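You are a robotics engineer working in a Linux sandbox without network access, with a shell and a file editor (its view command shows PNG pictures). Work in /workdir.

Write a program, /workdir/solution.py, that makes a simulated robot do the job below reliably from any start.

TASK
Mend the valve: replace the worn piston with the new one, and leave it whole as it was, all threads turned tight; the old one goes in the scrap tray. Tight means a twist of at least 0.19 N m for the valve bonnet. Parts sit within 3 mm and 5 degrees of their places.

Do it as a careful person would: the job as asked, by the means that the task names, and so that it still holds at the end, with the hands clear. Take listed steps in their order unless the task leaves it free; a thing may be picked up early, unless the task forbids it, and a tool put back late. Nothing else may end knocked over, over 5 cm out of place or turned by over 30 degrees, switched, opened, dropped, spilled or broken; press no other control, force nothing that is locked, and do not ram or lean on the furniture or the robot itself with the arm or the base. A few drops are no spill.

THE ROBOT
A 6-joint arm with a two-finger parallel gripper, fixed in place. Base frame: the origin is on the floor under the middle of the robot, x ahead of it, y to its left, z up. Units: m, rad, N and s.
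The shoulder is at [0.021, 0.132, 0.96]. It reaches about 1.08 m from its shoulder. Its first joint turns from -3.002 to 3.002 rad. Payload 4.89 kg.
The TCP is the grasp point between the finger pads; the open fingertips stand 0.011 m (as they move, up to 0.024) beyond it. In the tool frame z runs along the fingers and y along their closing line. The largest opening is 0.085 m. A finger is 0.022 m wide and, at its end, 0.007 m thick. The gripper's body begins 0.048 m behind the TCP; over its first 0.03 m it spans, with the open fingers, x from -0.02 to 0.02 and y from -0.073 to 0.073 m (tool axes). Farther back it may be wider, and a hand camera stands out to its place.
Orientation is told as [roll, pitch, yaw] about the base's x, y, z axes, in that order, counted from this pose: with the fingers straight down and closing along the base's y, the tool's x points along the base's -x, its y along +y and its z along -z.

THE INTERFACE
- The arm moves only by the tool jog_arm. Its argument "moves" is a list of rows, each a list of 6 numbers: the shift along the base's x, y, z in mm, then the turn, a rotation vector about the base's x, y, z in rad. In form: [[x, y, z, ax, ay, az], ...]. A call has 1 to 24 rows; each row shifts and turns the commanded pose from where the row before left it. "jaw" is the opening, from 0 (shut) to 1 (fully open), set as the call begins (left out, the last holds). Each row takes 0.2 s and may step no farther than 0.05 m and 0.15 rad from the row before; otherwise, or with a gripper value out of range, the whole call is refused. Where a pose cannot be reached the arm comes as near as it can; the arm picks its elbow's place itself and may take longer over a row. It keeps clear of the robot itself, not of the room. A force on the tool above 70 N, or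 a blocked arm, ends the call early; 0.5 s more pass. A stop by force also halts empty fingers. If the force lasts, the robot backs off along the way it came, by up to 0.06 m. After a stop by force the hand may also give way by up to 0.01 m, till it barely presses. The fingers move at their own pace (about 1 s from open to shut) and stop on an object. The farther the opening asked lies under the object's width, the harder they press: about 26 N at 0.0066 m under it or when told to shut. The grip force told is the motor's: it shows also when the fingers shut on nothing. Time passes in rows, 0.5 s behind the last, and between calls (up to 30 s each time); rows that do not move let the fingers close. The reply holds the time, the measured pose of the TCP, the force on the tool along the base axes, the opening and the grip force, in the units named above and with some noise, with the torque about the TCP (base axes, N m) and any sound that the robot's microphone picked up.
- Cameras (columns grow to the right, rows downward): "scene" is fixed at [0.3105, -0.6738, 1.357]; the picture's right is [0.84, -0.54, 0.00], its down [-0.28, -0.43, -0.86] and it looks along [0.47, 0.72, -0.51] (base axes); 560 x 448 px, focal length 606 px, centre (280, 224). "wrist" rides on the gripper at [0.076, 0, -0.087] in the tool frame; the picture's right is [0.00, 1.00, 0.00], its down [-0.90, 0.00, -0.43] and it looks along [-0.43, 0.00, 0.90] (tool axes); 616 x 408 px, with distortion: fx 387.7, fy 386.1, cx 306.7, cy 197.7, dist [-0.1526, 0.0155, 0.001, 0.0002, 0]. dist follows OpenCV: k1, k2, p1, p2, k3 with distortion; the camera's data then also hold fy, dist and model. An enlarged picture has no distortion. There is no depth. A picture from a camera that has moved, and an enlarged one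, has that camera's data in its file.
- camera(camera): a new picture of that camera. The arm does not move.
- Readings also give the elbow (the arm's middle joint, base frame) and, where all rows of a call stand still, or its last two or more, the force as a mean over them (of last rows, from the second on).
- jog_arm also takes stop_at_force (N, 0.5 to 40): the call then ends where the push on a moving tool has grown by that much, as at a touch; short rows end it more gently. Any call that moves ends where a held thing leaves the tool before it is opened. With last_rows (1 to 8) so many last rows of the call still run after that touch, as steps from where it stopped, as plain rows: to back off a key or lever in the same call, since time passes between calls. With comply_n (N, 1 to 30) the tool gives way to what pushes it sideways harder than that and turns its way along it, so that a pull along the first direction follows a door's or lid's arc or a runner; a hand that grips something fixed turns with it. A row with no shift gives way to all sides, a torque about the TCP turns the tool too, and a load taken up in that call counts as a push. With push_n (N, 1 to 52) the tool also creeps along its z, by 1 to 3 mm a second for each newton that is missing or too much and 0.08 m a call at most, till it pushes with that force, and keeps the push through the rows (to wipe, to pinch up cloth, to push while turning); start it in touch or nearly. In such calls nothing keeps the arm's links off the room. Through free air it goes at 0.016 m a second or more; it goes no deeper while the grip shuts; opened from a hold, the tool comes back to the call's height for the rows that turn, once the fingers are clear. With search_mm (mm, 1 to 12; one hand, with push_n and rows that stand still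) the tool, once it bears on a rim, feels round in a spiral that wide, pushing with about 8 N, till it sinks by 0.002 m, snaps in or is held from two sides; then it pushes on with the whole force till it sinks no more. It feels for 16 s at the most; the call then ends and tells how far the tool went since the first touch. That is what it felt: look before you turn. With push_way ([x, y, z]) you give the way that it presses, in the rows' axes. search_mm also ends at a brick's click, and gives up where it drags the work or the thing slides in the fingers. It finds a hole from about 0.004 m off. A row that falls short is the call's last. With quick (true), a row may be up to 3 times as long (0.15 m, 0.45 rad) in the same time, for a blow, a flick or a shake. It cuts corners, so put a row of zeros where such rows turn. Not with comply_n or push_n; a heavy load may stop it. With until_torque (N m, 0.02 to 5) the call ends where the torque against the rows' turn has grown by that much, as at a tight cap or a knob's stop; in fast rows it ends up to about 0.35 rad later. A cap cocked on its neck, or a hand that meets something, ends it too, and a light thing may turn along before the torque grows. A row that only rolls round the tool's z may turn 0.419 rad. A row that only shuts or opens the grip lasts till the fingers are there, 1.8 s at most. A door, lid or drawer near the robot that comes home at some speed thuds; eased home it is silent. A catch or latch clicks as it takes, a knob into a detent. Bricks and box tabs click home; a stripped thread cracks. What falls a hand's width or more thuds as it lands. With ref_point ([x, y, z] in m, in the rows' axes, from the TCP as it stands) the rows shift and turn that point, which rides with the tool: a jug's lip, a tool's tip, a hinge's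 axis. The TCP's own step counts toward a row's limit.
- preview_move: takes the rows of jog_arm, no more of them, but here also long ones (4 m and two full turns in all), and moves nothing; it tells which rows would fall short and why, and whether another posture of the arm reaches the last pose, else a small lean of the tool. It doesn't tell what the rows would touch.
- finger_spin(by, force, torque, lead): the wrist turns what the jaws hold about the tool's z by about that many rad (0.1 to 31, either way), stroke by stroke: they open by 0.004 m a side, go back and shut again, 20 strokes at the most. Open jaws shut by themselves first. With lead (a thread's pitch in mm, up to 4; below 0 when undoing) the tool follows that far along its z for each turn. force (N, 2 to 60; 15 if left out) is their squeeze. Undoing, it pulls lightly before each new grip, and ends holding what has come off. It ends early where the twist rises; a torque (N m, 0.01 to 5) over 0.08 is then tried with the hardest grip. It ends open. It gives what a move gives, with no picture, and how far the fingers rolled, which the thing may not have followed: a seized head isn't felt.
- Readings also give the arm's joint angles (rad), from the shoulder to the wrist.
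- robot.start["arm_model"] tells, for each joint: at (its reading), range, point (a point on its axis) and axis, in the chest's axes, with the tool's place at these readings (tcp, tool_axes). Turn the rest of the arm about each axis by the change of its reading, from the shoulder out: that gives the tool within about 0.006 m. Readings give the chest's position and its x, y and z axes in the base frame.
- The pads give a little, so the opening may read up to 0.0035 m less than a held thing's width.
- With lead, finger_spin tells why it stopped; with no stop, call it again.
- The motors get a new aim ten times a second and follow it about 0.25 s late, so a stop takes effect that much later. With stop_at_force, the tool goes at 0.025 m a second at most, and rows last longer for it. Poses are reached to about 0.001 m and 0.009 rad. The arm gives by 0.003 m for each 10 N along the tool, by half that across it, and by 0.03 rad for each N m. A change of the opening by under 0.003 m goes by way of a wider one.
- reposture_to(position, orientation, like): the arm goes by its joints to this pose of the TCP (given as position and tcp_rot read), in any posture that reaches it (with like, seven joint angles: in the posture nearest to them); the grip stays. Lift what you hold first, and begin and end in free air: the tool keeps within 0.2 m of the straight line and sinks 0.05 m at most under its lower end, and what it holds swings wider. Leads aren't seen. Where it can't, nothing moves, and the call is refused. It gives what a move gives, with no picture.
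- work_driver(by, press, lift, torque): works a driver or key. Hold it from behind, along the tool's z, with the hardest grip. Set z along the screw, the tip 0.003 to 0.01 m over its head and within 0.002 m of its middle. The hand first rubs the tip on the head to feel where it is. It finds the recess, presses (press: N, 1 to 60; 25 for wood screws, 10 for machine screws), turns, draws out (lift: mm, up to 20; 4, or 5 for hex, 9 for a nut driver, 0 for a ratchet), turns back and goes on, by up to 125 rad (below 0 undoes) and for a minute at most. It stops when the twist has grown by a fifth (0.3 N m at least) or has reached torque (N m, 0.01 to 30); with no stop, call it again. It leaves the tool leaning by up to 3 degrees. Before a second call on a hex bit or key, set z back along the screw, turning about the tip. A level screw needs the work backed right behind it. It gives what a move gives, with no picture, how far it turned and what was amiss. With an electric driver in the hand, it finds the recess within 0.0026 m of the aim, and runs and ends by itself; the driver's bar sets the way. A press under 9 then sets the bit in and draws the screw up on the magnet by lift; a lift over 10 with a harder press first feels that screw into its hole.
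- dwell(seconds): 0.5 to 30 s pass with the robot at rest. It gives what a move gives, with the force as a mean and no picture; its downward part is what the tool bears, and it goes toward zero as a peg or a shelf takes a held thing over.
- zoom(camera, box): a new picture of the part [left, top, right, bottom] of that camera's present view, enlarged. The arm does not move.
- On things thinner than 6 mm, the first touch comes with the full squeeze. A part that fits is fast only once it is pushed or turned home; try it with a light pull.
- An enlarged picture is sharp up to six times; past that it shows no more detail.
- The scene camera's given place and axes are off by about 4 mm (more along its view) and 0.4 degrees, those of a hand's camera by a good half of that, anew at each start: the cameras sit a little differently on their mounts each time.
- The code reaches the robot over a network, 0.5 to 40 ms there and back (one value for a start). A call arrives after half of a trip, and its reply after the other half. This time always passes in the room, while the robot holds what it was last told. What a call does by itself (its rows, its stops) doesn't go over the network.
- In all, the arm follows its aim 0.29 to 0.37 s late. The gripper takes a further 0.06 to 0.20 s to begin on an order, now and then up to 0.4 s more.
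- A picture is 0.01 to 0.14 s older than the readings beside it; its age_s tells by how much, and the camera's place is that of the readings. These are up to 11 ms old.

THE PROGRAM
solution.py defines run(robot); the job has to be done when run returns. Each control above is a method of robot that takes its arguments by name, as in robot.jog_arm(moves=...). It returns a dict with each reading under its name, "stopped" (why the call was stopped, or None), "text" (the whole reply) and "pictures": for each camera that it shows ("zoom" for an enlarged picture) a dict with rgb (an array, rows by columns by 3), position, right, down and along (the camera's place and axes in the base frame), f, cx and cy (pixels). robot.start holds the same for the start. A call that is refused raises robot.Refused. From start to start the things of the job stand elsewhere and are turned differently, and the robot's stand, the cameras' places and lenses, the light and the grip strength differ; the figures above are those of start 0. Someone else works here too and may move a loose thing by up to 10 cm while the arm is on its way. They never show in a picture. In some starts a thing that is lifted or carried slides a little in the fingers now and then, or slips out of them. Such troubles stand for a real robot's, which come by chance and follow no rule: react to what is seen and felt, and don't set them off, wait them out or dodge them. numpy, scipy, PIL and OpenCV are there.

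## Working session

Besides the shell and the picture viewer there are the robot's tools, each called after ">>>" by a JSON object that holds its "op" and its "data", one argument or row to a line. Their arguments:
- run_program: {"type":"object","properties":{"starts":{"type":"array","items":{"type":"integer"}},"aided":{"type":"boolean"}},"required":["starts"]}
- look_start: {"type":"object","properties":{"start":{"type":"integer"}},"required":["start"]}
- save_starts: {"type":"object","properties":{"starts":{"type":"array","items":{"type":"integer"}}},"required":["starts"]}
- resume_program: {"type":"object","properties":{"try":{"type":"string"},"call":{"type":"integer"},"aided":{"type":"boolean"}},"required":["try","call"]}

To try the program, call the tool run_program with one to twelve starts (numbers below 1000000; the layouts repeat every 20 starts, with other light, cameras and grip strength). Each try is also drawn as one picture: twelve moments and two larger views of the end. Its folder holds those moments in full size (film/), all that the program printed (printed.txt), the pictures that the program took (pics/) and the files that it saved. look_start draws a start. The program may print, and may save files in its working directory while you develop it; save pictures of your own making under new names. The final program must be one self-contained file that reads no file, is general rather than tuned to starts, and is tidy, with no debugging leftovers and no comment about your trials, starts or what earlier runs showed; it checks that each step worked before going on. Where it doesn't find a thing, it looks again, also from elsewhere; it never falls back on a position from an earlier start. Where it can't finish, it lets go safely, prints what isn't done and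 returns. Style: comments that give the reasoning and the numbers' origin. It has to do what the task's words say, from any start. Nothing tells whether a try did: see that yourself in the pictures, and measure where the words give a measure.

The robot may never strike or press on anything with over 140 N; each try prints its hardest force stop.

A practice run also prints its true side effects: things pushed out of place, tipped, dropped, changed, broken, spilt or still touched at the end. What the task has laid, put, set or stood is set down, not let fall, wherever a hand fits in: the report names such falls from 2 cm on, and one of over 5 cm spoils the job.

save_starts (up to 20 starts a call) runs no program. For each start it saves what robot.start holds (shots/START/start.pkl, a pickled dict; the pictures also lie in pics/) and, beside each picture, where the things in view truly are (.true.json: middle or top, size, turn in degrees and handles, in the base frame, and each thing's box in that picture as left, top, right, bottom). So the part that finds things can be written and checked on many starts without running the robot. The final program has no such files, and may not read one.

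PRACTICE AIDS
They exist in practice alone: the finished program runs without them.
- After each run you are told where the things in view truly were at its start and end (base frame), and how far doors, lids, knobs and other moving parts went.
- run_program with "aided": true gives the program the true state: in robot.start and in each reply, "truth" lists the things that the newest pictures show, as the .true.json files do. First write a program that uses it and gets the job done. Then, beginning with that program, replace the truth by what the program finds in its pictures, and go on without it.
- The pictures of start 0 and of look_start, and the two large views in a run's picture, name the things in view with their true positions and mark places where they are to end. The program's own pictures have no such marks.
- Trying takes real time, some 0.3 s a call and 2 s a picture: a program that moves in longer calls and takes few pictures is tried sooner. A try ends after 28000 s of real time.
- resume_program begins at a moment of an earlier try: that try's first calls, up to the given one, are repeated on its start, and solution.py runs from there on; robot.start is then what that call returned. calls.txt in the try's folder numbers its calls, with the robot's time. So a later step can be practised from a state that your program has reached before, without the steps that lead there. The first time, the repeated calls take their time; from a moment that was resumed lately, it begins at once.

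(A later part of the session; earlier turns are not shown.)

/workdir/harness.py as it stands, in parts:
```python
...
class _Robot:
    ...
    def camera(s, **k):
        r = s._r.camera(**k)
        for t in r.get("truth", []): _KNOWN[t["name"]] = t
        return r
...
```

View /workdir/v/knob413.png

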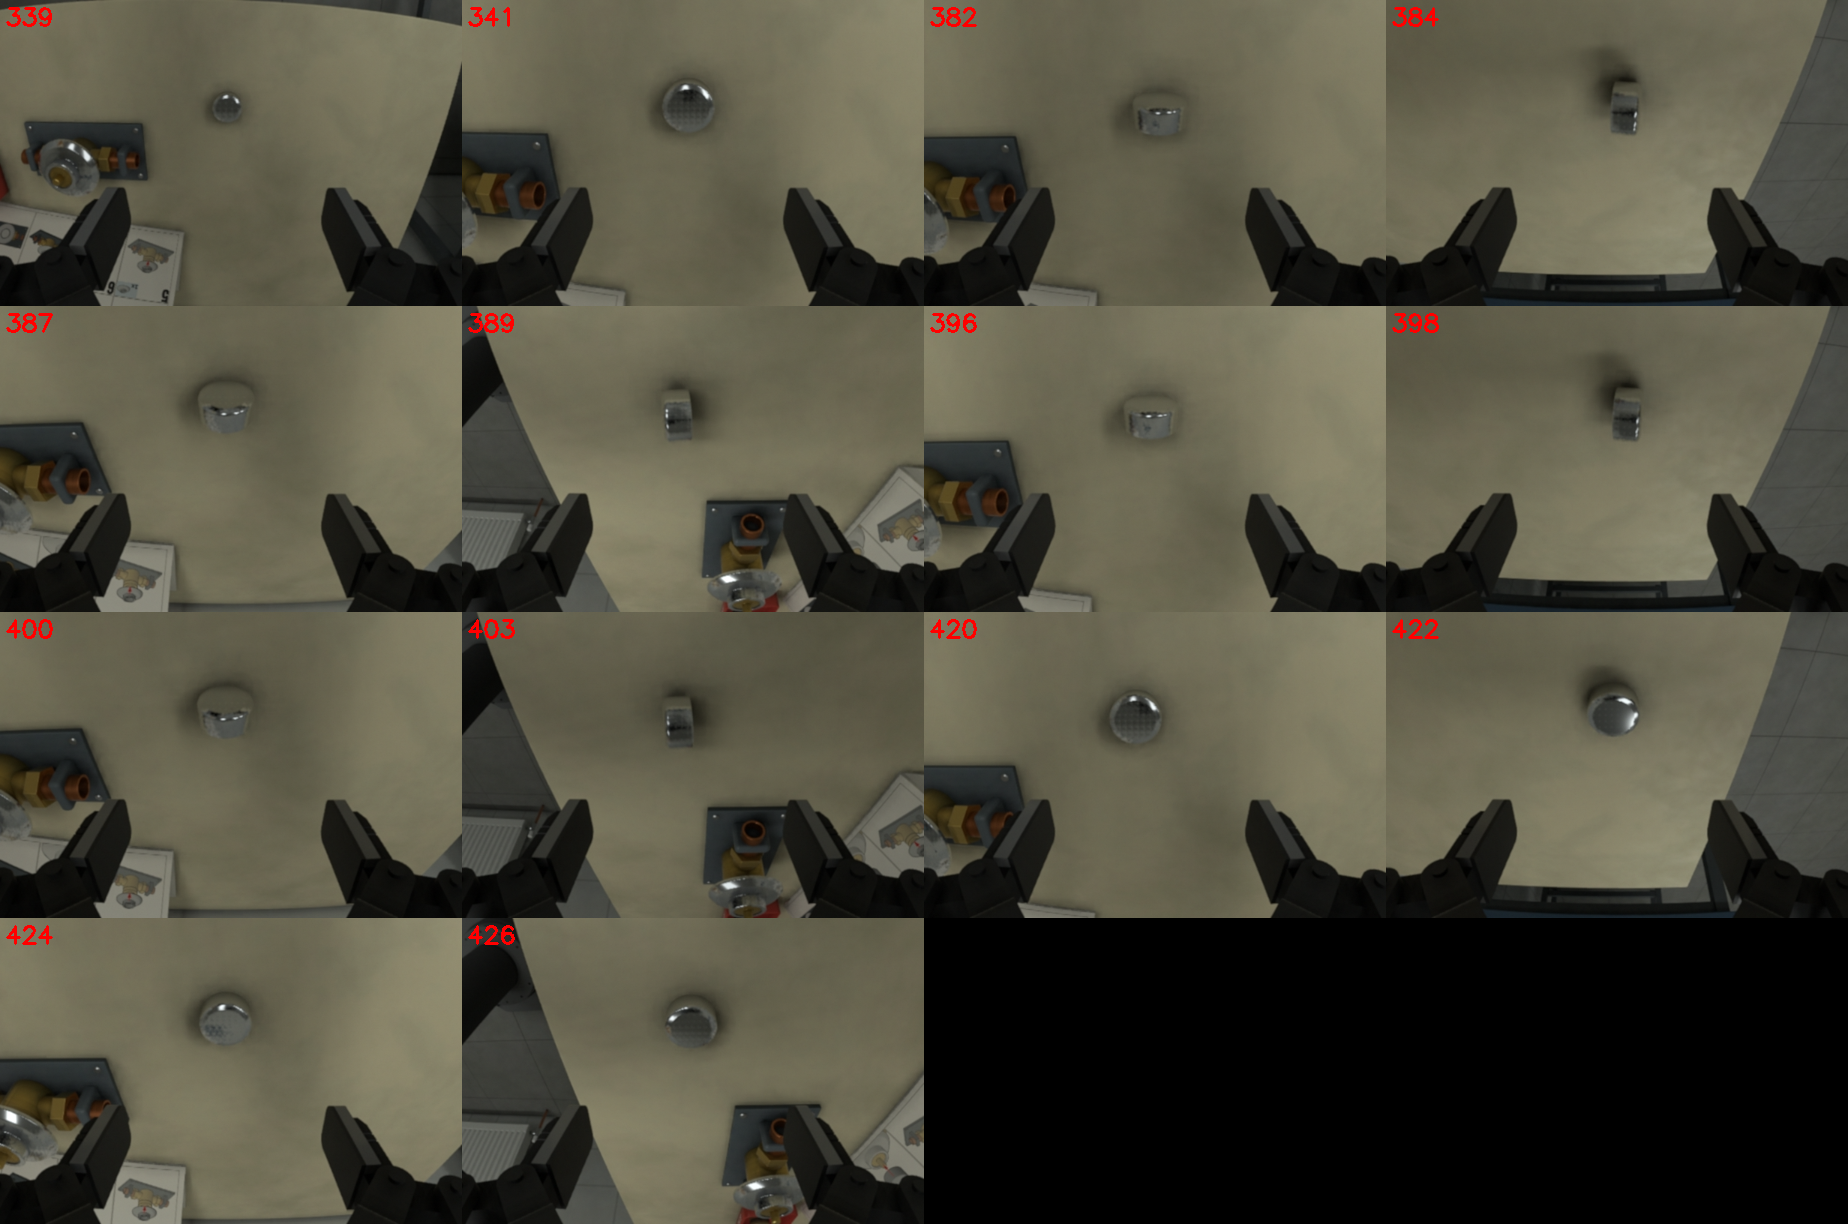

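View /workdir/v/knob419.png

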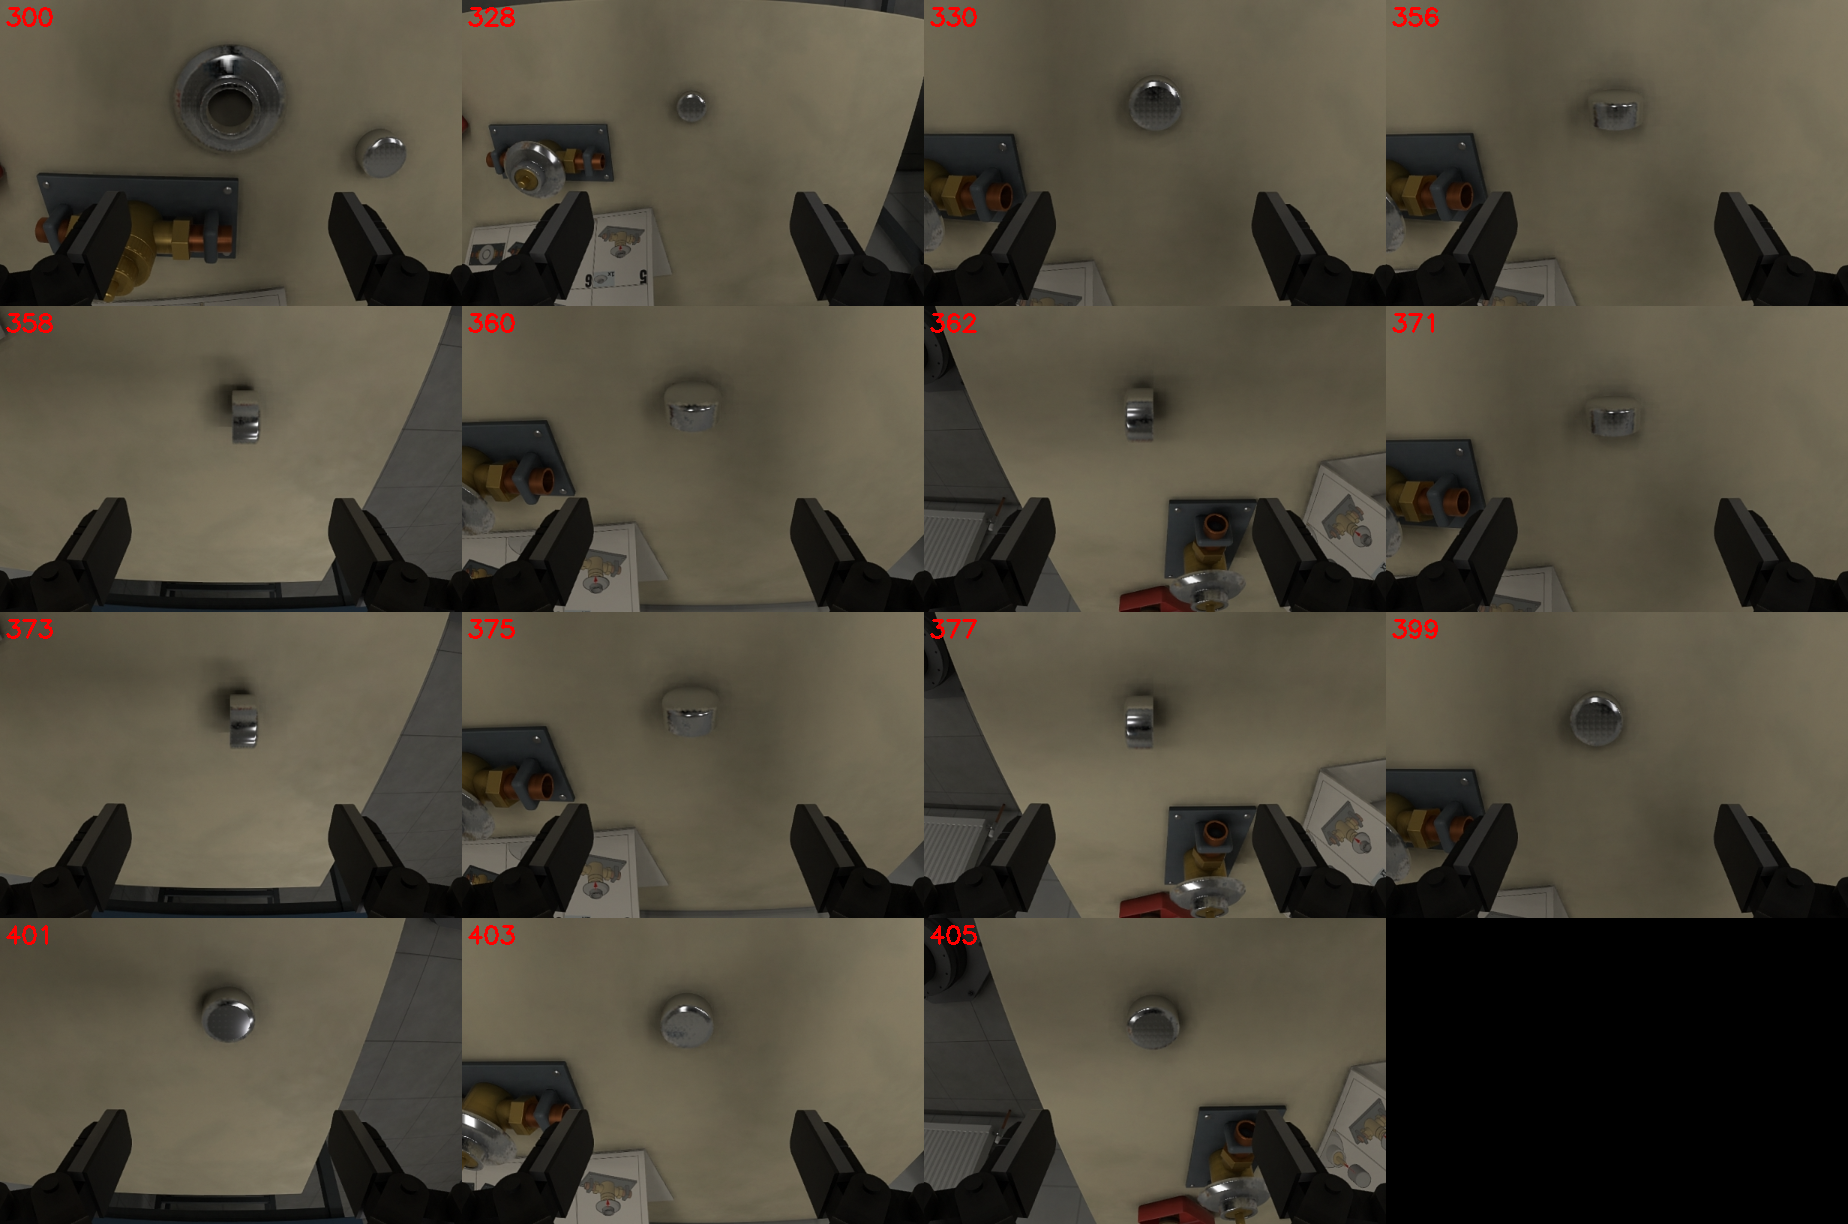

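```bash
cd /workdir && cat src/f_arm.py; sed -n 268,283p src/g_job.py; echo; sed -n 296,338p runs/044_start413/calls.txt | tr '\n' ';'; echo; echo; sed -n 284,335p runs/044_start419/calls.txt | tr '\n' ';'; echo; ls; for d in runs/044_*; do echo $d $(wc -l < $d/calls.txt); done
```

```text
# -------------------------------------------------------------------------------------- the arm

OPEN = 0.085
YAW_LIMIT = 2.6     # the last joint turns 3.05 rad each way, and the first uses up to 0.4 of that
STILL = [0.0] * 6


def rows_between(start, goal, pace):
    """Rows for jog_arm from pose to pose.  Going by the angles keeps the wrist inside its range."""
    count = max(math.ceil(np.linalg.norm((goal - start)[:3]) / pace - 1e-6),
                math.ceil(np.abs((goal - start)[3:]).sum() / 0.145 - 1e-3), 0)
    return [[*1000 * (b - a)[:3], *(attitude(b) * attitude(a).inv()).as_rotvec()]
            for a, b in itertools.pairwise(np.linspace(start, goal, count + 1))]


def at_height(pose, z):
    return np.r_[pose[:2], z, pose[3:]]


class Arm:
    """Absolute moves on top of jog_arm's relative ones, and a watch on what the fingers hold."""

    def __init__(self, robot):
        self.robot, self.reading = robot, robot.start
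        self.aim = self.pose        # the commanded pose, which the rows count from
        self.hold = None            # the opening while a part is held

    @property
    def pose(self):
        return np.r_[self.reading["position"], self.reading["tcp_rot"]]

    @property
    def opening(self):
        return self.reading["opening"]

    def jog(self, rows, **options):
        """Runs up to 24 rows and tells whether something ended them early."""
        rows = np.array(rows, float)
        self.reading = self.robot.jog_arm(moves=rows.tolist(), **options)
        stopped = self.reading["stopped"] or ""
        start, turn = self.aim, attitude(self.aim)
        for row in rows:
            turn = Rotation.from_rotvec(row[3:]) * turn
        self.aim = np.r_[start[:3] + rows[:, :3].sum(axis=0) / 1000, turn.as_euler("xyz")]
        if "row's line" in stopped:
            line = (self.aim - start)[:3] / np.linalg.norm((self.aim - start)[:3])
            self.aim[:3] = start[:3] + line * (line @ (self.pose - start)[:3])
        elif stopped or "push_n" in options or not self.is_at(self.aim, 0.008):
            self.aim = self.pose    # after a stop, or out of reach, the robot counts from here
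        if self.hold is not None and (self.opening < self.hold - 0.004 or "left the" in stopped):
            self.hold = None
            raise Mishap("slipped")
        return bool(stopped)

    def is_at(self, pose, within):
        error = np.abs(self.pose - pose)
        return error[:3].max() < within and error[3:].max() < 8 * within

    def move(self, *poses, pace=0.045, opening=None):
        """Goes through the poses in free air, `pace` per row, and lets the arm come to rest."""
        rows = []
        for start, goal in itertools.pairwise([self.aim, *within_reach(poses)]):
            rows += rows_between(start, goal, pace)
        rows += [STILL] * 2
        options = {} if opening is None else {"jaw": min(opening / OPEN, 1.0)}
        for first in range(0, len(rows), 24):
            if self.jog(rows[first:first + 24], **options):
                # A part that was only wedged between open fingers stops the call as it drops out.
                if "left the" in self.reading["stopped"] and len(poses) == 1:
                    return self.move(*poses, pace=pace, opening=opening)
                raise Trouble("the arm met something on its way")
            if "out of reach" in self.reading["text"]:
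                raise Trouble("the way leads out of the arm's reach")

    def retreat(self, distance):
        """Draws the hand back along its fingers, slowly, so as not to drag anything along."""
        self.move(self.aim + np.r_[distance * attitude(self.aim).apply(UP), 0, 0, 0], pace=0.008)

    def settle(self, pose):
        """Friction in the joints leaves up to 1.5 mm; asking for the rest again removes it."""
        for _ in range(3):
            shift = (pose - self.pose)[:3]
            turn = (attitude(pose) * attitude(self.pose).inv()).as_rotvec()
            if (np.abs(shift) < [0.0005, 0.0005, 0.001]).all() and np.abs(turn).max() < 0.008:
                break
            self.jog([0.8 * np.r_[np.clip(1000 * shift, -8, 8), np.clip(turn, -0.05, 0.05)]])

    def feel(self, z, force):
        """Goes straight up or down to that height, gently; True if that force ended it first."""
        way = z - self.aim[2]
        count = int(np.clip(abs(way) / 0.003, 1, 24))
        return self.jog([[0, 0, 1000 * way / count, 0, 0, 0]] * count, stop_at_force=force)

    def search(self, force):
        """Feels round for the hole under the held part and pushes it in."""
        self.jog([STILL] * 2, push_n=force, search_mm=5)

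    def resists_pull(self):
        """Whether the held part is fast.  The pull grows by 1.5 N a step, and ends at 3 N."""
        start, fast = at_height(self.aim, self.pose[2]), False
        self.move(start)
        while not fast and self.aim[2] < start[2] + 0.005:
            self.jog([[0, 0, 0.5, 0, 0, 0]] + [STILL] * 4)
            fast = self.reading["mean force"][2] < -3
        self.move(start)
        return fast

    def spin(self, angle, on_thread=False, **options):
        """Turns about the vertical, counter-clockwise from above, following the thread if asked."""
        count = max(1, math.ceil(abs(angle) / 0.4))
        rise = 1000 * THREAD_PITCH * angle / (2 * math.pi) if on_thread else 0.0
        return self.jog([[0, 0, rise / count, 0, 0, angle / count]] * count, **options)

    def jaws(self, opening):
        self.hold = None
        self.jog([STILL], jaw=min(opening / OPEN, 1.0))

    def shut_on(self, width, slack=0.003):
        """Shuts the fingers; True if they now hold something of that width."""
        self.jaws(0.0)
        if -slack - 0.0015 < self.opening - width < slack:      # the pads give a little
            self.hold = self.opening
        return self.hold is not None

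    def twist(self):
        """Torque on the hand about the vertical: a mean, as single readings scatter by 0.03."""
        readings = []
        for _ in range(3):
            self.jog([STILL])
            readings.append(self.reading["wrist_torque"][2])
        return np.mean(readings)
        arm, pose, opening = self.arm, grip.pose, min(grip.width + ROOM, OPEN)
        # The fingers stop over the part and feel their way down from there.
        over = part_points(part, place)[:, 2].max() + fingertip(opening) + 0.01
        self.travel(at_height(pose, max(over, pose[2])), opening)
        arm.settle(at_height(pose, arm.aim[2]))
        if not arm.feel(pose[2], 8):
            arm.settle(pose)
            if arm.shut_on(grip.width, grip.slack):
                self.part = part
                self.load = attitude(pose).inv().apply(part_points(part, place) - pose[:3])
                del self.bench.places[part]
                return True
            arm.jaws(opening)
        arm.retreat(0.06)
        return False


296 540.2 s camera;297 542.5 s jog_arm;298 542.5 s camera;299 544.6 s jog_arm;300 545.5 s jog_arm;301 546.4 s jog_arm;302 547.3 s jog_arm;303 549.6 s jog_arm;304 550.5 s jog_arm;305 551.5 s jog_arm;306 552.4 s jog_arm;307 554.5 s jog_arm;308 555.5 s jog_arm;309 556.9 s jog_arm;310 562.4 s jog_arm;311 564.7 s jog_arm;312 565.6 s jog_arm;313 566.5 s jog_arm;314 567.4 s jog_arm;315 569.7 s jog_arm;316 571.7 s jog_arm;317 573.0 s jog_arm;318 574.7 s jog_arm;319 576.4 s jog_arm;320 578.1 s jog_arm;321 579.9 s jog_arm;322 581.6 s jog_arm;323 583.3 s jog_arm;324 585.0 s jog_arm;325 586.7 s jog_arm;326 588.4 s jog_arm;327 590.1 s jog_arm;328 591.8 s jog_arm;329 593.1 s jog_arm;330 594.7 s jog_arm;331 600.3 s jog_arm;332 602.6 s jog_arm;333 604.7 s jog_arm;334 606.0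 s jog_arm;335 607.3 s jog_arm;336 609.0 s jog_arm;337 609.1 s camera;338 614.1 s jog_arm;

284 474.7 s jog_arm;285 477.9 s jog_arm;286 478.0 s camera;287 480.2 s jog_arm;288 480.2 s camera;289 482.2 s jog_arm;290 483.0 s jog_arm;291 485.3 s jog_arm;292 486.2 s jog_arm;293 487.1 s jog_arm;294 489.2 s jog_arm;295 490.0 s jog_arm;296 491.3 s jog_arm;297 496.8 s jog_arm;298 497.9 s jog_arm;299 498.8 s jog_arm;300 499.6 s jog_arm;301 500.5 s jog_arm;302 502.1 s jog_arm;303 503.6 s jog_arm;304 520.8 s jog_arm;305 522.2 s jog_arm;306 527.6 s jog_arm;307 528.5 s jog_arm;308 529.5 s jog_arm;309 530.8 s jog_arm;310 532.1 s jog_arm;311 533.8 s jog_arm;312 533.8 s camera;313 538.9 s jog_arm;314 538.9 s camera;315 542.7 s jog_arm;316 542.7 s camera;317 546.6 s jog_arm;318 546.6 s camera;319 555.2 s jog_arm;320 556.0 s jog_arm;321 556.9 s jog_arm;322 557.8 s jog_arm;323 559.6 s jog_arm;324 561.5 s jog_arm;325 564.4 s jog_arm;326 564.4 s camera;327 569.5 s jog_arm;328 569.5 s camera;329 573.3 s jog_arm;330 573.3 s camera;331 577.2 s jog_arm;332 577.2 s camera;333 586.5 s jog_arm;334 587.4 s jog_arm;335 588.3 s jog_arm;
__pycache__
aided.py
b1.txt
bench.py
bm.py
bon_t.py
brk.py
build.sh
cases.pkl
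cases.py
cfg.py
data.py
dev.py
drops.sh
droptest.py
e1.py
e2.py
e3.py
e4.py
e5.py
ed.py
ends.py
ev.sh
exp.py
g1.py
harness.py
inject.py
last.sh
ld.sh
lg.sh
lm.py
mont.py
nat.py
nat2.py
near_i.py
pics
rose_d.py
rose_i.py
rose_t.py
rt.py
rt2.py
runs
shots
showlog.py
sol.py
solution.py
src
src_bak1
src_bak2
src_bak3
src_bak4
start0
states.py
t1.py
t10.py
t11.py
t12.py
t13.py
t14.py
t15.py
t16.py
t17.py
t18.py
t19.py
t2.py
t20.py
t21.py
t3.py
t4.py
t5.py
t6.py
t7.py
t8.py
t9.py
under_t.py
v
vis.py
worn_i.py
runs/044_start408 318
runs/044_start409 317
runs/044_start410 392
runs/044_start411 474
runs/044_start412 315
runs/044_start413 407
runs/044_start414 467
runs/044_start415 307
runs/044_start416 336
runs/044_start417 422
runs/044_start418 421
runs/044_start419 392
```

```bash
cd /workdir && cp solution.py final_044.py && cat > probe.py <<'E'
import numpy as np
def run(robot):
    print(robot.start["text"][:600])
    r = robot.camera(camera="wrist")
    print("tcp", r.get("position"), r.get("tcp_rot"))
    r = robot.camera(camera="scene")
    for t in r.get("truth", []):
        print(t)
E
cp probe.py solution.py; cat harness.py | head -80
```

```text
# ======================= practice harness (not part of the program) =======================
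import time as _time, pickle as _pickle, traceback as _tb
np.set_printoptions(precision=4, suppress=True, linewidth=200)
_LOG = open("exp.txt", "w"); _DEPTH = [0]; _M = [None]; _PICS = []
_TRUE = {"knob": "push knob", "rose": "chrome rose", "bonnet": "valve bonnet", "spring": "valve spring",
         "worn piston": "worn piston", "new piston": "new piston"}
_KNOWN = {}
def _say(*a):
    print("  " * _DEPTH[0] + " ".join(str(x) for x in a), file=_LOG); _LOG.flush()
def _short(x):
    if isinstance(x, Part): return x.name
    if isinstance(x, Grip): return f"G({np.round(x.pose,3)} w{x.width:.3f} end {x.end if x.end is None else np.round(x.end[1:],2)} c{x.cost:.1f})"
    if isinstance(x, Place): return f"P({x.centre} tilt {math.degrees(math.acos(np.clip(x.axis[2],-1,1))):.0f} head {math.degrees(math.atan2(x.axis[1],x.axis[0])):.0f})"
    if isinstance(x, np.ndarray): return str(x) if x.size < 8 else f"[{x.shape}]"
    if isinstance(x, float): return f"{x:.4f}"
    if isinstance(x, (tuple, list)): return "(" + ",".join(_short(y) for y in x[:6]) + ")"
    if isinstance(x, (Picture, Sighting)): return "pic"
    return str(x)
def _state():
    a = _M[0].arm; r = a.reading
    return f"| t{r['t']} p{a.pose} o{r['opening']} F{r['ft_force']} Tz{r['wrist_torque'][2]}"
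def _wrap(cls, name, enter=True):
    f = getattr(cls, name)
    def g(self, *a, **k):
        head = name + " " + " ".join(_short(x) for x in a) + "".join(f" {q}={_short(v)}" for q, v in k.items())
        if enter: _say(">", head)
        _DEPTH[0] += 1
        try: r = f(self, *a, **k)
        except Exception as e:
            _DEPTH[0] -= 1; _say("X", head if not enter else name, repr(e), _state()); raise
        _DEPTH[0] -= 1
        if r is not None or not enter: _say("<", head if not enter else name, "=", _short(r), _state())
        if name == "examine" and r[1] > 0.5 and _TRUE[a[0].name] in _KNOWN:
            t = _KNOWN[_TRUE[a[0].name]]
            _say("  TRUE", a[0].name, "err mm", np.round((r[0].centre - t["centre"]) * 1000, 1), "tilt", t["tilt"], "yaw", t["yaw"])
        return r
    setattr(cls, name, g)
for _n in "find_valve survey find examine pinch set_down recover fetch stand_up lay_out lay_in_tray unscrew screw_tight take_off scrap insert is_seated put_on withdraw".split(): _wrap(Mechanic, _n)
for _n in "carry free_spot find_tray".split(): _wrap(Mechanic, _n, False)
for _n in "feel search shut_on twist".split(): _wrap(Arm, _n, False)
_jog = Arm.jog
def _jog2(self, rows, **o):
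    try: return _jog(self, rows, **o)
    finally:
        r = self.reading
        ex = [l for l in r["text"].split("\n") if l.split(":")[0] not in ("t", "position", "tcp_rot", "ft_force", "wrist_torque", "opening", "grasp_force", "joint angles", "elbow", "chest position", "chest axes", "mean force") and not l.startswith("joints allow") and "as much as was asked" not in l]
        if ex: _say("!!", [e[:150] for e in ex], _state())
Arm.jog = _jog2
_fit = fit_part
def fit_part(s, near, table, any_way):
    r = _fit(s, near, table, any_way); _say("fit", s[0].part.name, len(s), "any" if any_way else "up", _short(r[0]), "q %.2f" % r[1]); return r
_cal = calibrate
def calibrate(p, v, m):
    r = _cal(p, v, m); _say("calibrate", len(p), r); return r
class _Robot:
    def __init__(s, r): s._r = r
    def __getattr__(s, k): return getattr(s._r, k)
    def camera(s, **k):
        r = s._r.camera(**k)
        for t in r.get("truth", []): _KNOWN[t["name"]] = t
        return r
_picture = Mechanic.picture
def _picture2(self):
    p = _picture(self)
    _PICS.append(dict(raw={k: (cv2.imencode(".png", np.asarray(v))[1] if k == "rgb" else v) for k, v in p.raw.items()}, pose=self.arm.pose, opening=self.arm.opening, truth=dict(_KNOWN), mount=self.mount, tint=self.tint,
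                      places=None if self.bench is None else {q.name: (v.centre, v.axis) for q, v in self.bench.places.items()}))
    _say("pic", len(_PICS) - 1, self.arm.pose); return p
Mechanic.picture = _picture2
_init = Mechanic.__init__
def _init2(self, robot):
    _M[0] = self; _init(self, robot)
Mechanic.__init__ = _init2
_run = run
def run(robot):
    t0 = _time.time()
    try: _run(_Robot(robot))
    except Exception:
        _say(_tb.format_exc()); print(_tb.format_exc()[-900:])
```

>>> {"op": "resume_program", "data": {
  "try": "044_start419",
  "call": 301,
  "aided": true
}}

```text
start 419: the program ran to its end; ended at 501 s after 2 calls; force stops 0; side effects: fv button is still touched; picture: runs/045_start419/film.png
truly, at the start (base frame, m): new piston middle [0.72, -0.186, 0.771], turned -8.0 degrees; chrome rose middle [0.89, -0.1, 0.821], turned -90.0 degrees; push knob middle [0.89, -0.1, 0.848], turned -90.0 degrees; scrap top [0.829, -0.344, 0.744], turned -58.0 degrees
truly, at the end (base frame, m): chrome rose middle [0.89, -0.1, 0.821], turned -96.0 degrees; valve bonnet middle [0.89, -0.1, 0.825], turned -132.0 degrees; push knob middle [0.897, -0.101, 0.872], turned -94.0 degrees; worn piston middle [0.81, -0.325, 0.775], turned -95.0 degrees; scrap top [0.829, -0.344, 0.744], turned -58.0 degrees; valve leaflet middle [1.136, -0.113, 0.873], turned -79.0 degrees; scrap tray middle [0.829, -0.344, 0.757], turned -58.0 degrees
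t: 500.5
position: [0.891, -0.1006, 0.8912]
tcp_rot: [-0.007, 0.0, 0.003]
ft_force: [1.2, 2.8, 21.2]
wrist_torque: [0.16, -0.1, -0.01]
opening: 0.045
grasp_force: 38.9
joint angles: [-0.279, 0.937, 0.0, 0.838, 1.775, 1.578, -0.283]
elbow: [0.3901, -0.09, 1.2096]
joints allow a turn about the tool's z of: [3.316, -2.793]
chest position: [-0.0005, 0.0003, 0.9599]
chest axes: [[1.0, 0.0, 0.0006], [0.0, 1.0, -0.0002], [-0.0006, 0.0002, 1.0]]
tcp None None
{'name': 'chrome rose', 'centre': [0.89, -0.1, 0.821], 'size': [0.104, 0.104, 0.029], 'yaw': -96.0, 'tilt': 0, 'foot_top_z': [0.806, 0.835]}
{'name': 'valve bonnet', 'centre': [0.89, -0.1, 0.825], 'size': [0.059, 0.059, 0.05], 'yaw': -132.0, 'tilt': 0, 'foot_top_z': [0.8, 0.85]}
{'name': 'push knob', 'centre': [0.897, -0.101, 0.872], 'size': [0.046, 0.046, 0.024], 'yaw': -94.0, 'tilt': 74, 'foot_top_z': [0.842, 0.901]}
{'name': 'worn piston', 'centre': [0.81, -0.325, 0.775], 'size': [0.042, 0.042, 0.062], 'yaw': -95.0, 'tilt': 0, 'foot_top_z': [0.744, 0.806]}
{'name': 'scrap', 'top': [0.829, -0.344, 0.744], 'size': [0.144, 0.104], 'yaw': -58.0}
{'name': 'valve leaflet', 'centre': [1.136, -0.113, 0.873], 'size': [0.42, 0.193, 0.265], 'yaw': -79.0, 'tilt': 0, 'foot_top_z': [0.74, 1.005]}
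{'name': 'scrap tray', 'centre': [0.829, -0.344, 0.757], 'size': [0.15, 0.11, 0.035], 'yaw': -58.0, 'tilt': 0, 'foot_top_z': [0.74, 0.775]}
```

```bash
cd /workdir && cat > probe.py <<'E'
import numpy as np
def run(robot):
    print(robot.start["text"][:190].replace("\n", "; "))
    r = robot.camera(camera="wrist")
    r = robot.camera(camera="scene")
    for t in r.get("truth", []):
        if "knob" in t["name"]: print(t)
E
cp probe.py solution.py
```

```text
(no output)
```

>>> {"op": "resume_program", "data": {
  "try": "044_start419",
  "call": 296,
  "aided": true
}}

```text
start 419: the program ran to its end; ended at 491 s after 2 calls; force stops 0; side effects: fv button is still touched; picture: runs/046_start419/film.png
truly, at the start (base frame, m): new piston middle [0.72, -0.186, 0.771], turned -8.0 degrees; chrome rose middle [0.89, -0.1, 0.821], turned -90.0 degrees; push knob middle [0.89, -0.1, 0.848], turned -90.0 degrees; scrap top [0.829, -0.344, 0.744], turned -58.0 degrees
truly, at the end (base frame, m): chrome rose middle [0.89, -0.1, 0.821], turned -96.0 degrees; valve bonnet middle [0.89, -0.1, 0.825], turned -132.0 degrees; push knob middle [0.799, 0.149, 0.763], turned -90.0 degrees; worn piston middle [0.81, -0.325, 0.775], turned -95.0 degrees; scrap top [0.829, -0.344, 0.744], turned -58.0 degrees; valve leaflet middle [1.136, -0.113, 0.873], turned -79.0 degrees
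t: 491.3; position: [0.7999, 0.1489, 0.7778]; tcp_rot: [0.003, -0.005, -0.004]; ft_force: [0.0, -0.5, -0.4]; mean force: [-0.53, 0.06, -0.48]; wrist_torque: [-0.02, 0.01, -0.01]; opening: 0.0458; g
{'name': 'push knob', 'centre': [0.799, 0.149, 0.763], 'size': [0.046, 0.046, 0.024], 'yaw': -90.0, 'tilt': 0, 'foot_top_z': [0.751, 0.775]}
```

>>> {"op": "resume_program", "data": {
  "try": "044_start419",
  "call": 297,
  "aided": true
}}

```text
start 419: the program ran to its end; ended at 497 s after 2 calls; force stops 0; side effects: fv button is still touched; picture: runs/047_start419/film.png
truly, at the start (base frame, m): new piston middle [0.72, -0.186, 0.771], turned -8.0 degrees; chrome rose middle [0.89, -0.1, 0.821], turned -90.0 degrees; push knob middle [0.89, -0.1, 0.848], turned -90.0 degrees; scrap top [0.829, -0.344, 0.744], turned -58.0 degrees
truly, at the end (base frame, m): chrome rose middle [0.89, -0.1, 0.821], turned -96.0 degrees; valve bonnet middle [0.89, -0.1, 0.825], turned -132.0 degrees; push knob middle [0.898, -0.098, 0.872], turned -93.0 degrees; worn piston middle [0.81, -0.325, 0.775], turned -95.0 degrees; scrap top [0.829, -0.344, 0.744], turned -58.0 degrees; valve leaflet middle [1.136, -0.113, 0.873], turned -79.0 degrees; scrap tray middle [0.829, -0.344, 0.757], turned -58.0 degrees
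t: 496.8; position: [0.8923, -0.0974, 0.8943]; tcp_rot: [0.017, -0.009, 0.016]; ft_force: [3.4, 9.0, 9.6]; wrist_torque: [0.38, -0.15, 0.0]; opening: 0.0454; grasp_force: 39.9; joint angles: [-0.28
{'name': 'push knob', 'centre': [0.898, -0.098, 0.872], 'size': [0.046, 0.046, 0.024], 'yaw': -93.0, 'tilt': 70, 'foot_top_z': [0.844, 0.9]}
```

>>> {"op": "resume_program", "data": {
  "try": "044_start413",
  "call": 310,
  "aided": true
}}

```text
start 413: the program ran to its end; ended at 562 s after 2 calls; force stops 0; side effects: fv button is still touched; picture: runs/048_start413/film.png
truly, at the start (base frame, m): new piston middle [0.69, -0.22, 0.771], turned -83.0 degrees; chrome rose middle [0.74, -0.05, 0.821], turned -90.0 degrees; push knob middle [0.74, -0.05, 0.848], turned -90.0 degrees; scrap top [0.79, -0.32, 0.744], turned -90.0 degrees
truly, at the end (base frame, m): chrome rose middle [0.74, -0.051, 0.821], turned -90.0 degrees; valve bonnet middle [0.74, -0.05, 0.825], turned -150.0 degrees; push knob middle [0.816, -0.05, 0.836], turned -90.0 degrees; worn piston middle [0.774, -0.296, 0.775], turned -90.0 degrees; scrap top [0.79, -0.32, 0.744], turned -90.0 degrees; valve leaflet middle [0.987, -0.098, 0.873], turned -97.0 degrees; scrap tray middle [0.79, -0.32, 0.757], turned -90.0 degrees
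t: 562.4; position: [0.8191, -0.0502, 0.8618]; tcp_rot: [0.002, 0.004, 0.019]; ft_force: [-0.6, 0.8, -0.8]; wrist_torque: [0.04, -0.02, 0.04]; opening: 0.046; grasp_force: 25.5; joint angles: [-0.2
{'name': 'push knob', 'centre': [0.816, -0.05, 0.836], 'size': [0.046, 0.046, 0.024], 'yaw': -90.0, 'tilt': 0, 'foot_top_z': [0.824, 0.848]}
```

```bash
cd /workdir && cp final_044.py solution.py && cat nat.py | head -40; echo ----; cat nat2.py | head -40; echo ----; ls runs/*/exp.txt | wc -l; sed -n 80,120p harness.py; grep -n "feel\|> set_down\|> insert\|> pinch\|Mishap" runs/$(ls runs | grep ^039 | head -1)/exp.txt | cut -c1-190 | head -60
```

```text
import sys,re,glob,pickle,numpy as np
np.set_printoptions(precision=3,suppress=True)
TR={"knob": "push knob", "rose": "chrome rose", "bonnet": "valve bonnet", "spring": "valve spring","worn piston": "worn piston", "new piston": "new piston"}
for pat in sys.argv[1:]:
 for d in sorted(glob.glob('runs/'+pat+'_*')):
  try: L=open(d+'/exp.txt').read().split('\n'); P=pickle.load(open(d+'/log.pkl','rb'))
  except Exception: continue
  V=P['bench']['valve']
  for i,l in enumerate(L):
    if '> recover' in l or '> after_slip' in l:
        pre=L[max(0,i-7):i]
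        if any('DROP' in p for p in pre): continue
        x=[p.strip() for p in pre if p.strip().startswith('X')]
        st=[p.strip() for p in L[:i] if p.startswith('> ')][-1]
        m=re.search(r't([\d.]+) p\[([^\]]*)\]',x[0]); p=np.array(m.group(2).split(),float)
        res=''; pic=None
        for q in L[i:]:
            if q.strip().startswith('pic '): pic=int(q.split()[1])
            if 'TRUE' in q:
                name=re.search('TRUE (.*) err',q).group(1); t=P['pics'][pic]['truth'][TR[name]]; res=f"-> {np.array(t['centre'])-V[:3]} tilt {t['tilt']}"; break
        print(d[5:],st[2:],x[0].split()[1],np.round(p[:3]-V[:3],3),res)
----
import sys,re,glob,numpy as np
np.set_printoptions(precision=3,suppress=True)
n=0
for d in sorted(glob.glob('runs/0*_*')):
  if d[5:8]<sys.argv[1]: continue
  try: L=open(d+'/exp.txt').read().split('\n')
  except Exception: continue
  V=None
  for i,l in enumerate(L):
    if l.strip().startswith('calibrate'): V=np.array(re.search(r'\[([^\]]*)\]',l).group(1).replace(',',' ').split(),float)
    if V is not None and ('> recover slipped' in l or '> after_slip' in l):
        pre=L[max(0,i-7):i]
        if any('DROP' in p for p in pre): continue
        x=[p.strip() for p in pre if p.strip().startswith('X')]
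        if not x: continue
        st=[p.strip() for p in L[:i] if p.startswith('> ')][-1]
        m=re.search(r't([\d.]+) p\[([^\]]*)\]',x[0]); p=np.array(m.group(2).split(),float)
        g=[q for q in L[:i] if '< shut_on' in q][-1]; mg=re.search(r't([\d.]+) p\[([^\]]*)\]',g); pg=np.array(mg.group(2).split(),float)
        res=''
        for q in L[i:]:
            f=re.search(r'< find = P\(\[([^\]]*)\] tilt (\d+)',q)
            if f: res=f"-> {np.array(f.group(1).split(),float)-V[:3]} {f.group(2)}"; break
        print(d[5:],st[2:18],x[0].split()[1],np.round(p[:3]-V[:3],3),'dt %.0f'%(float(m.group(1))-float(mg.group(1))),'d %.3f dz %.3f'%(np.linalg.norm(p[:3]-pg[:3]),p[2]-pg[2]),res)
----
180
        _say(_tb.format_exc()); print(_tb.format_exc()[-900:])
    finally:
        b = _M[0].bench
        _pickle.dump(dict(pics=_PICS, bench=None if b is None else {k: v for k, v in vars(b).items() if k != "places"}), open("log.pkl", "wb"))
        print("robot time", _M[0].arm.reading["t"], "real", round(_time.time() - t0), "pics", len(_PICS))
_wrap(Arm, "resists_pull", False)
_spot = spot
def spot(*a):
    r = _spot(*a); _say("spot", r); return r
_carry = Mechanic.carry
def _carry2(self, goal):
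    _carry(self, goal)
    if "truth" in self.robot.start:
        r = self.robot.camera(camera="wrist"); t = [t for t in r["truth"] if t["name"] == _TRUE[self.part.name]]
        if t:
            c = attitude(self.arm.pose).apply((self.load.max(0) + self.load.min(0)) / 2) + self.arm.pose[:3]
            _say("HELD", self.part.name, np.round((t[0]["centre"] - c) * 1000, 1), "tilt", t[0]["tilt"])
Mechanic.carry = _carry2
_lg = Mechanic.leaning_grips
def _lg2(self, part, place):
    t = _time.process_time(); r = _lg(self, part, place); place.upright or _say("grips", len(r), _short(r[0]) if r else None, "cpu %.1f" % (_time.process_time() - t)); return r
Mechanic.leaning_grips = _lg2
35:    > pinch knob P([0.7907 0.0496 0.8489] tilt 0 head 0) G([0.791 0.05  0.862 0.    0.    0.   ] w0.046 end None c0.0)
36:      < feel 0.8624 8 = False | t58.0 p[ 0.7915  0.0484  0.8632  0.     -0.001   0.    ] o0.0707 F[-0.7, 0.0, 0.1] Tz-0.01
40:    < feel 0.8784 25 = False | t62.5 p[ 0.7908  0.05    0.8791  0.002  -0.001   0.    ] o0.0459 F[0.1, -0.9, -1.2] Tz-0.01
45:    > set_down 
46:      < feel 0.7464 3 = True | t73.5 p[0.7009 0.3011 0.7663 0.     0.004  0.    ] o0.0459 F[0.0, -0.1, 0.7] Tz-0.02
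57:    > pinch rose P([0.7907 0.0496 0.8214] tilt 0 head 0) G([0.791 0.05  0.847 0.    0.    0.   ] w0.050 end None c0.0)
58:      < feel 0.8469 8 = False | t87.7 p[0.7915 0.0493 0.8479 0.     0.004  0.    ] o0.0744 F[-0.6, -0.7, -0.7] Tz0.01
61:    < feel 0.8802 25 = False | t95.1 p[ 0.7912  0.0503  0.8808  0.     -0.002   0.    ] o0.05 F[-0.8, 0.4, -0.6] Tz0.01
66:    > set_down 
67:      < feel 0.7609 3 = True | t107.5 p[ 0.6561  0.151   0.7806 -0.002   0.002   0.    ] o0.05 F[0.8, 0.0, 0.0] Tz0.0
79:    > pinch bonnet P([0.7907 0.0496 0.8259] tilt 0 head 0) G([0.791 0.05  0.841 0.    0.    0.   ] w0.038 end None c0.0)
80:      < feel 0.8409 8 = False | t127.1 p[ 0.7917  0.0493  0.8398 -0.002   0.003   0.    ] o0.0622 F[0.0, 0.9, -0.1] Tz-0.02
88:      < feel 0.8571 8 = False | t167.2 p[0.7908 0.0495 0.8542 0.     0.002  2.604 ] o0.0378 F[-0.4, -0.4, -1.7] Tz-0.01
89:    < feel 0.8709 25 = False | t170.7 p[ 0.7909  0.0493  0.868  -0.004   0.004   0.007 ] o0.0378 F[-0.2, 0.6, -2.2] Tz-0.01
94:    > set_down 
95:      < feel 0.7609 3 = True | t180.4 p[ 0.791   0.3206  0.7851  0.     -0.002  -0.002 ] o0.0378 F[-0.9, -0.3, -1.6] Tz-0.01
106:    > pinch spring P([0.7907 0.0496 0.8139] tilt 0 head 0) G([0.791 0.05  0.838 0.    0.    0.   ] w0.026 end None c0.0)
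107:      < feel 0.8379 8 = False | t197.0 p[ 0.7911  0.0494  0.8379  0.     -0.002  -0.002 ] o0.0498 F[0.4, 0.5, -0.8] Tz0.02
110:    < feel 0.8679 25 = False | t201.1 p[ 0.7908  0.0491  0.8685  0.     -0.002  -0.002 ] o0.0255 F[0.3, -0.8, -0.1] Tz-0.03
115:    > set_down 
116:      < feel 0.7579 3 = True | t209.3 p[ 0.7916  0.2198  0.778  -0.003   0.003  -0.002 ] o0.0255 F[-1.2, 0.6, 0.0] Tz-0.02
125:  > pinch worn piston P([0.7907 0.0496 0.7979] tilt 0 head 0) G([0.791 0.05  0.838 0.    0.    0.   ] w0.016 end None c0.0)
126:    < feel 0.8379 8 = False | t220.0 p[ 0.7905  0.0506  0.8378  0.007   0.     -0.002 ] o0.0404 F[-0.4, 0.0, -0.9] Tz0.0
129:  < feel 0.8849 25 = False | t225.9 p[ 0.7904  0.0486  0.8846 -0.005   0.003  -0.002 ] o0.0162 F[-0.6, -0.6, 0.3] Tz0.04
148:    > pinch worn piston P([0.7805 0.0566 0.8243] tilt 86 head 146) G([ 0.773  0.061  0.837  0.    -0.524 -0.592] w0.042 end [0.99 1.57] c-0.2)
149:      < feel 0.8372 8 = False | t277.4 p[ 0.7745  0.0615  0.8366  0.002  -0.525  -0.595 ] o0.0658 F[-0.3, 0.2, 0.5] Tz0.04
152:    < feel 0.8492 25 = False | t281.5 p[ 0.7731  0.0612  0.8488  0.002  -0.525  -0.586 ] o0.0406 F[0.8, 0.1, -0.9] Tz0.01
157:      > set_down 
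158:        < feel 0.7611 3 = True | t295.4 p[ 0.6306  0.3016  0.7807 -0.002   0.982   1.571 ] o0.0406 F[0.6, -0.3, 0.8] Tz-0.01
170:    > pinch worn piston P([0.6315 0.2912 0.7719] tilt 0 head 0) G([0.631 0.291 0.812 0.    0.    0.   ] w0.016 end None c0.0)
171:      < feel 0.8119 8 = False | t349.4 p[ 0.6309  0.2915  0.8104  0.     -0.003   0.003 ] o0.0407 F[0.4, 0.6, 0.1] Tz0.01
174:    < feel 0.8156 25 = False | t354.3 p[ 0.6312  0.2911  0.8145  0.004   0.005  -0.006 ] o0.0157 F[0.1, 0.0, -0.8] Tz0.0
179:    > set_down 
180:      < feel 0.7919 3 = True | t362.7 p[ 0.73    0.2056  0.8119 -0.002   0.004   0.004 ] o0.0157 F[0.4, 0.3, 0.3] Tz0.01
199:    > pinch worn piston P([0.7296 0.205  0.7719] tilt 0 head 0) G([0.73  0.205 0.812 0.    0.    0.   ] w0.016 end None c0.0)
200:      < feel 0.8119 8 = False | t384.8 p[ 0.7309  0.2046  0.8116 -0.002   0.002   0.003 ] o0.04 F[0.0, -0.2, 1.5] Tz0.04
203:    < feel 0.8141 25 = False | t388.7 p[ 0.7295  0.205   0.8135  0.005   0.005  -0.005 ] o0.0159 F[-0.1, 0.7, -0.4] Tz-0.01
204:  > insert 
207:    < feel 0.8329 5 = True | t400.5 p[ 0.7908  0.0498  0.8392 -0.002  -0.004   0.002 ] o0.0159 F[0.6, -0.5, -0.6] Tz0.0
210:    < feel 0.8468 5 = True | t408.3 p[0.7909 0.0498 0.8516 0.005  0.002  0.002 ] o0.0 F[-0.1, -0.4, 0.4] Tz-0.01
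213:  > pinch worn piston P([0.7907 0.0496 0.7979] tilt 0 head 0) G([0.791 0.05  0.838 0.    0.    0.   ] w0.016 end None c0.0)
214:    < feel 0.8379 8 = False | t414.8 p[0.7909 0.0495 0.8369 0.005  0.002  0.002 ] o0.04 F[0.5, 0.4, -0.7] Tz0.03
217:  < feel 0.8850 25 = False | t419.9 p[0.7909 0.0494 0.8839 0.005  0.002  0.002 ] o0.0157 F[-0.6, -0.2, -0.4] Tz-0.03
276:    > pinch worn piston P([0.7907 0.0496 0.7979] tilt 0 head 0) G([0.791 0.05  0.838 0.    0.    0.   ] w0.016 end None c0.0)
277:      < feel 0.8379 8 = False | t643.0 p[ 0.7902  0.0496  0.8398  0.002  -0.002   0.005 ] o0.0399 F[-0.5, -0.1, 0.3] Tz-0.02
280:    < feel 0.8850 25 = False | t649.0 p[ 0.7907  0.0486  0.8879  0.002  -0.001  -0.004 ] o0.0158 F[-0.4, 0.0, -0.6] Tz-0.01
285:    > set_down 
286:      < feel 0.7919 3 = True | t659.5 p[ 0.7318  0.204   0.8127 -0.004   0.004  -0.003 ] o0.0158 F[-0.5, 0.8, 0.6] Tz0.07
309:    > pinch worn piston P([0.7313 0.2039 0.7719] tilt 0 head 0) G([0.731 0.204 0.812 0.    0.    0.   ] w0.016 end None c0.0)
310:      < feel 0.8119 8 = False | t717.9 p[ 0.7317  0.2035  0.8112 -0.004   0.002   0.003 ] o0.0404 F[-0.3, -0.2, 0.2] Tz-0.03
313:    < feel 0.8139 25 = False | t720.1 p[ 0.7316  0.2035  0.813  -0.004   0.002   0.003 ] o0.016 F[-0.1, 0.9, -0.5] Tz-0.01
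314:  > insert 
317:    < feel 0.8329 5 = True | t733.7 p[ 0.7906  0.0489  0.8372  0.     -0.005   0.004 ] o0.016 F[-0.1, 1.1, 1.7] Tz0.0
320:    < feel 0.8468 5 = True | t741.2 p[ 0.7902  0.0492  0.8517 -0.003   0.001   0.004 ] o0.0001 F[0.5, -0.1, -0.3] Tz0.03
323:  > pinch worn piston P([0.7907 0.0496 0.7979] tilt 0 head 0) G([0.791 0.05  0.838 0.    0.    0.   ] w0.016 end None c0.0)
324:    < feel 0.8379 8 = False | t747.9 p[ 0.7906  0.0499  0.838  -0.003   0.001   0.004 ] o0.0399 F[-1.2, -0.9, 0.2] Tz-0.01
327:  < feel 0.8849 25 = False | t753.0 p[ 0.7902  0.0497  0.8843 -0.003   0.001   0.004 ] o0.0162 F[-0.2, -0.1, 0.1] Tz-0.01
346:    > pinch worn piston P([0.7845 0.0576 0.8302] tilt 35 head 124) G([ 0.788  0.052  0.839  0.     0.175 -0.98 ] w0.042 end [0.78 1.57] c-0.3)
347:      < feel 0.8390 8 = False | t816.2 p[ 0.7877  0.0523  0.8384 -0.005   0.174  -0.986 ] o0.0657 F[0.6, 0.5, -0.1] Tz0.04
350:    < feel 0.8581 25 = False | t819.9 p[ 0.7889  0.0525  0.858  -0.004   0.174  -0.986 ] o0.0412 F[-0.6, -0.3, -1.2] Tz0.0
```

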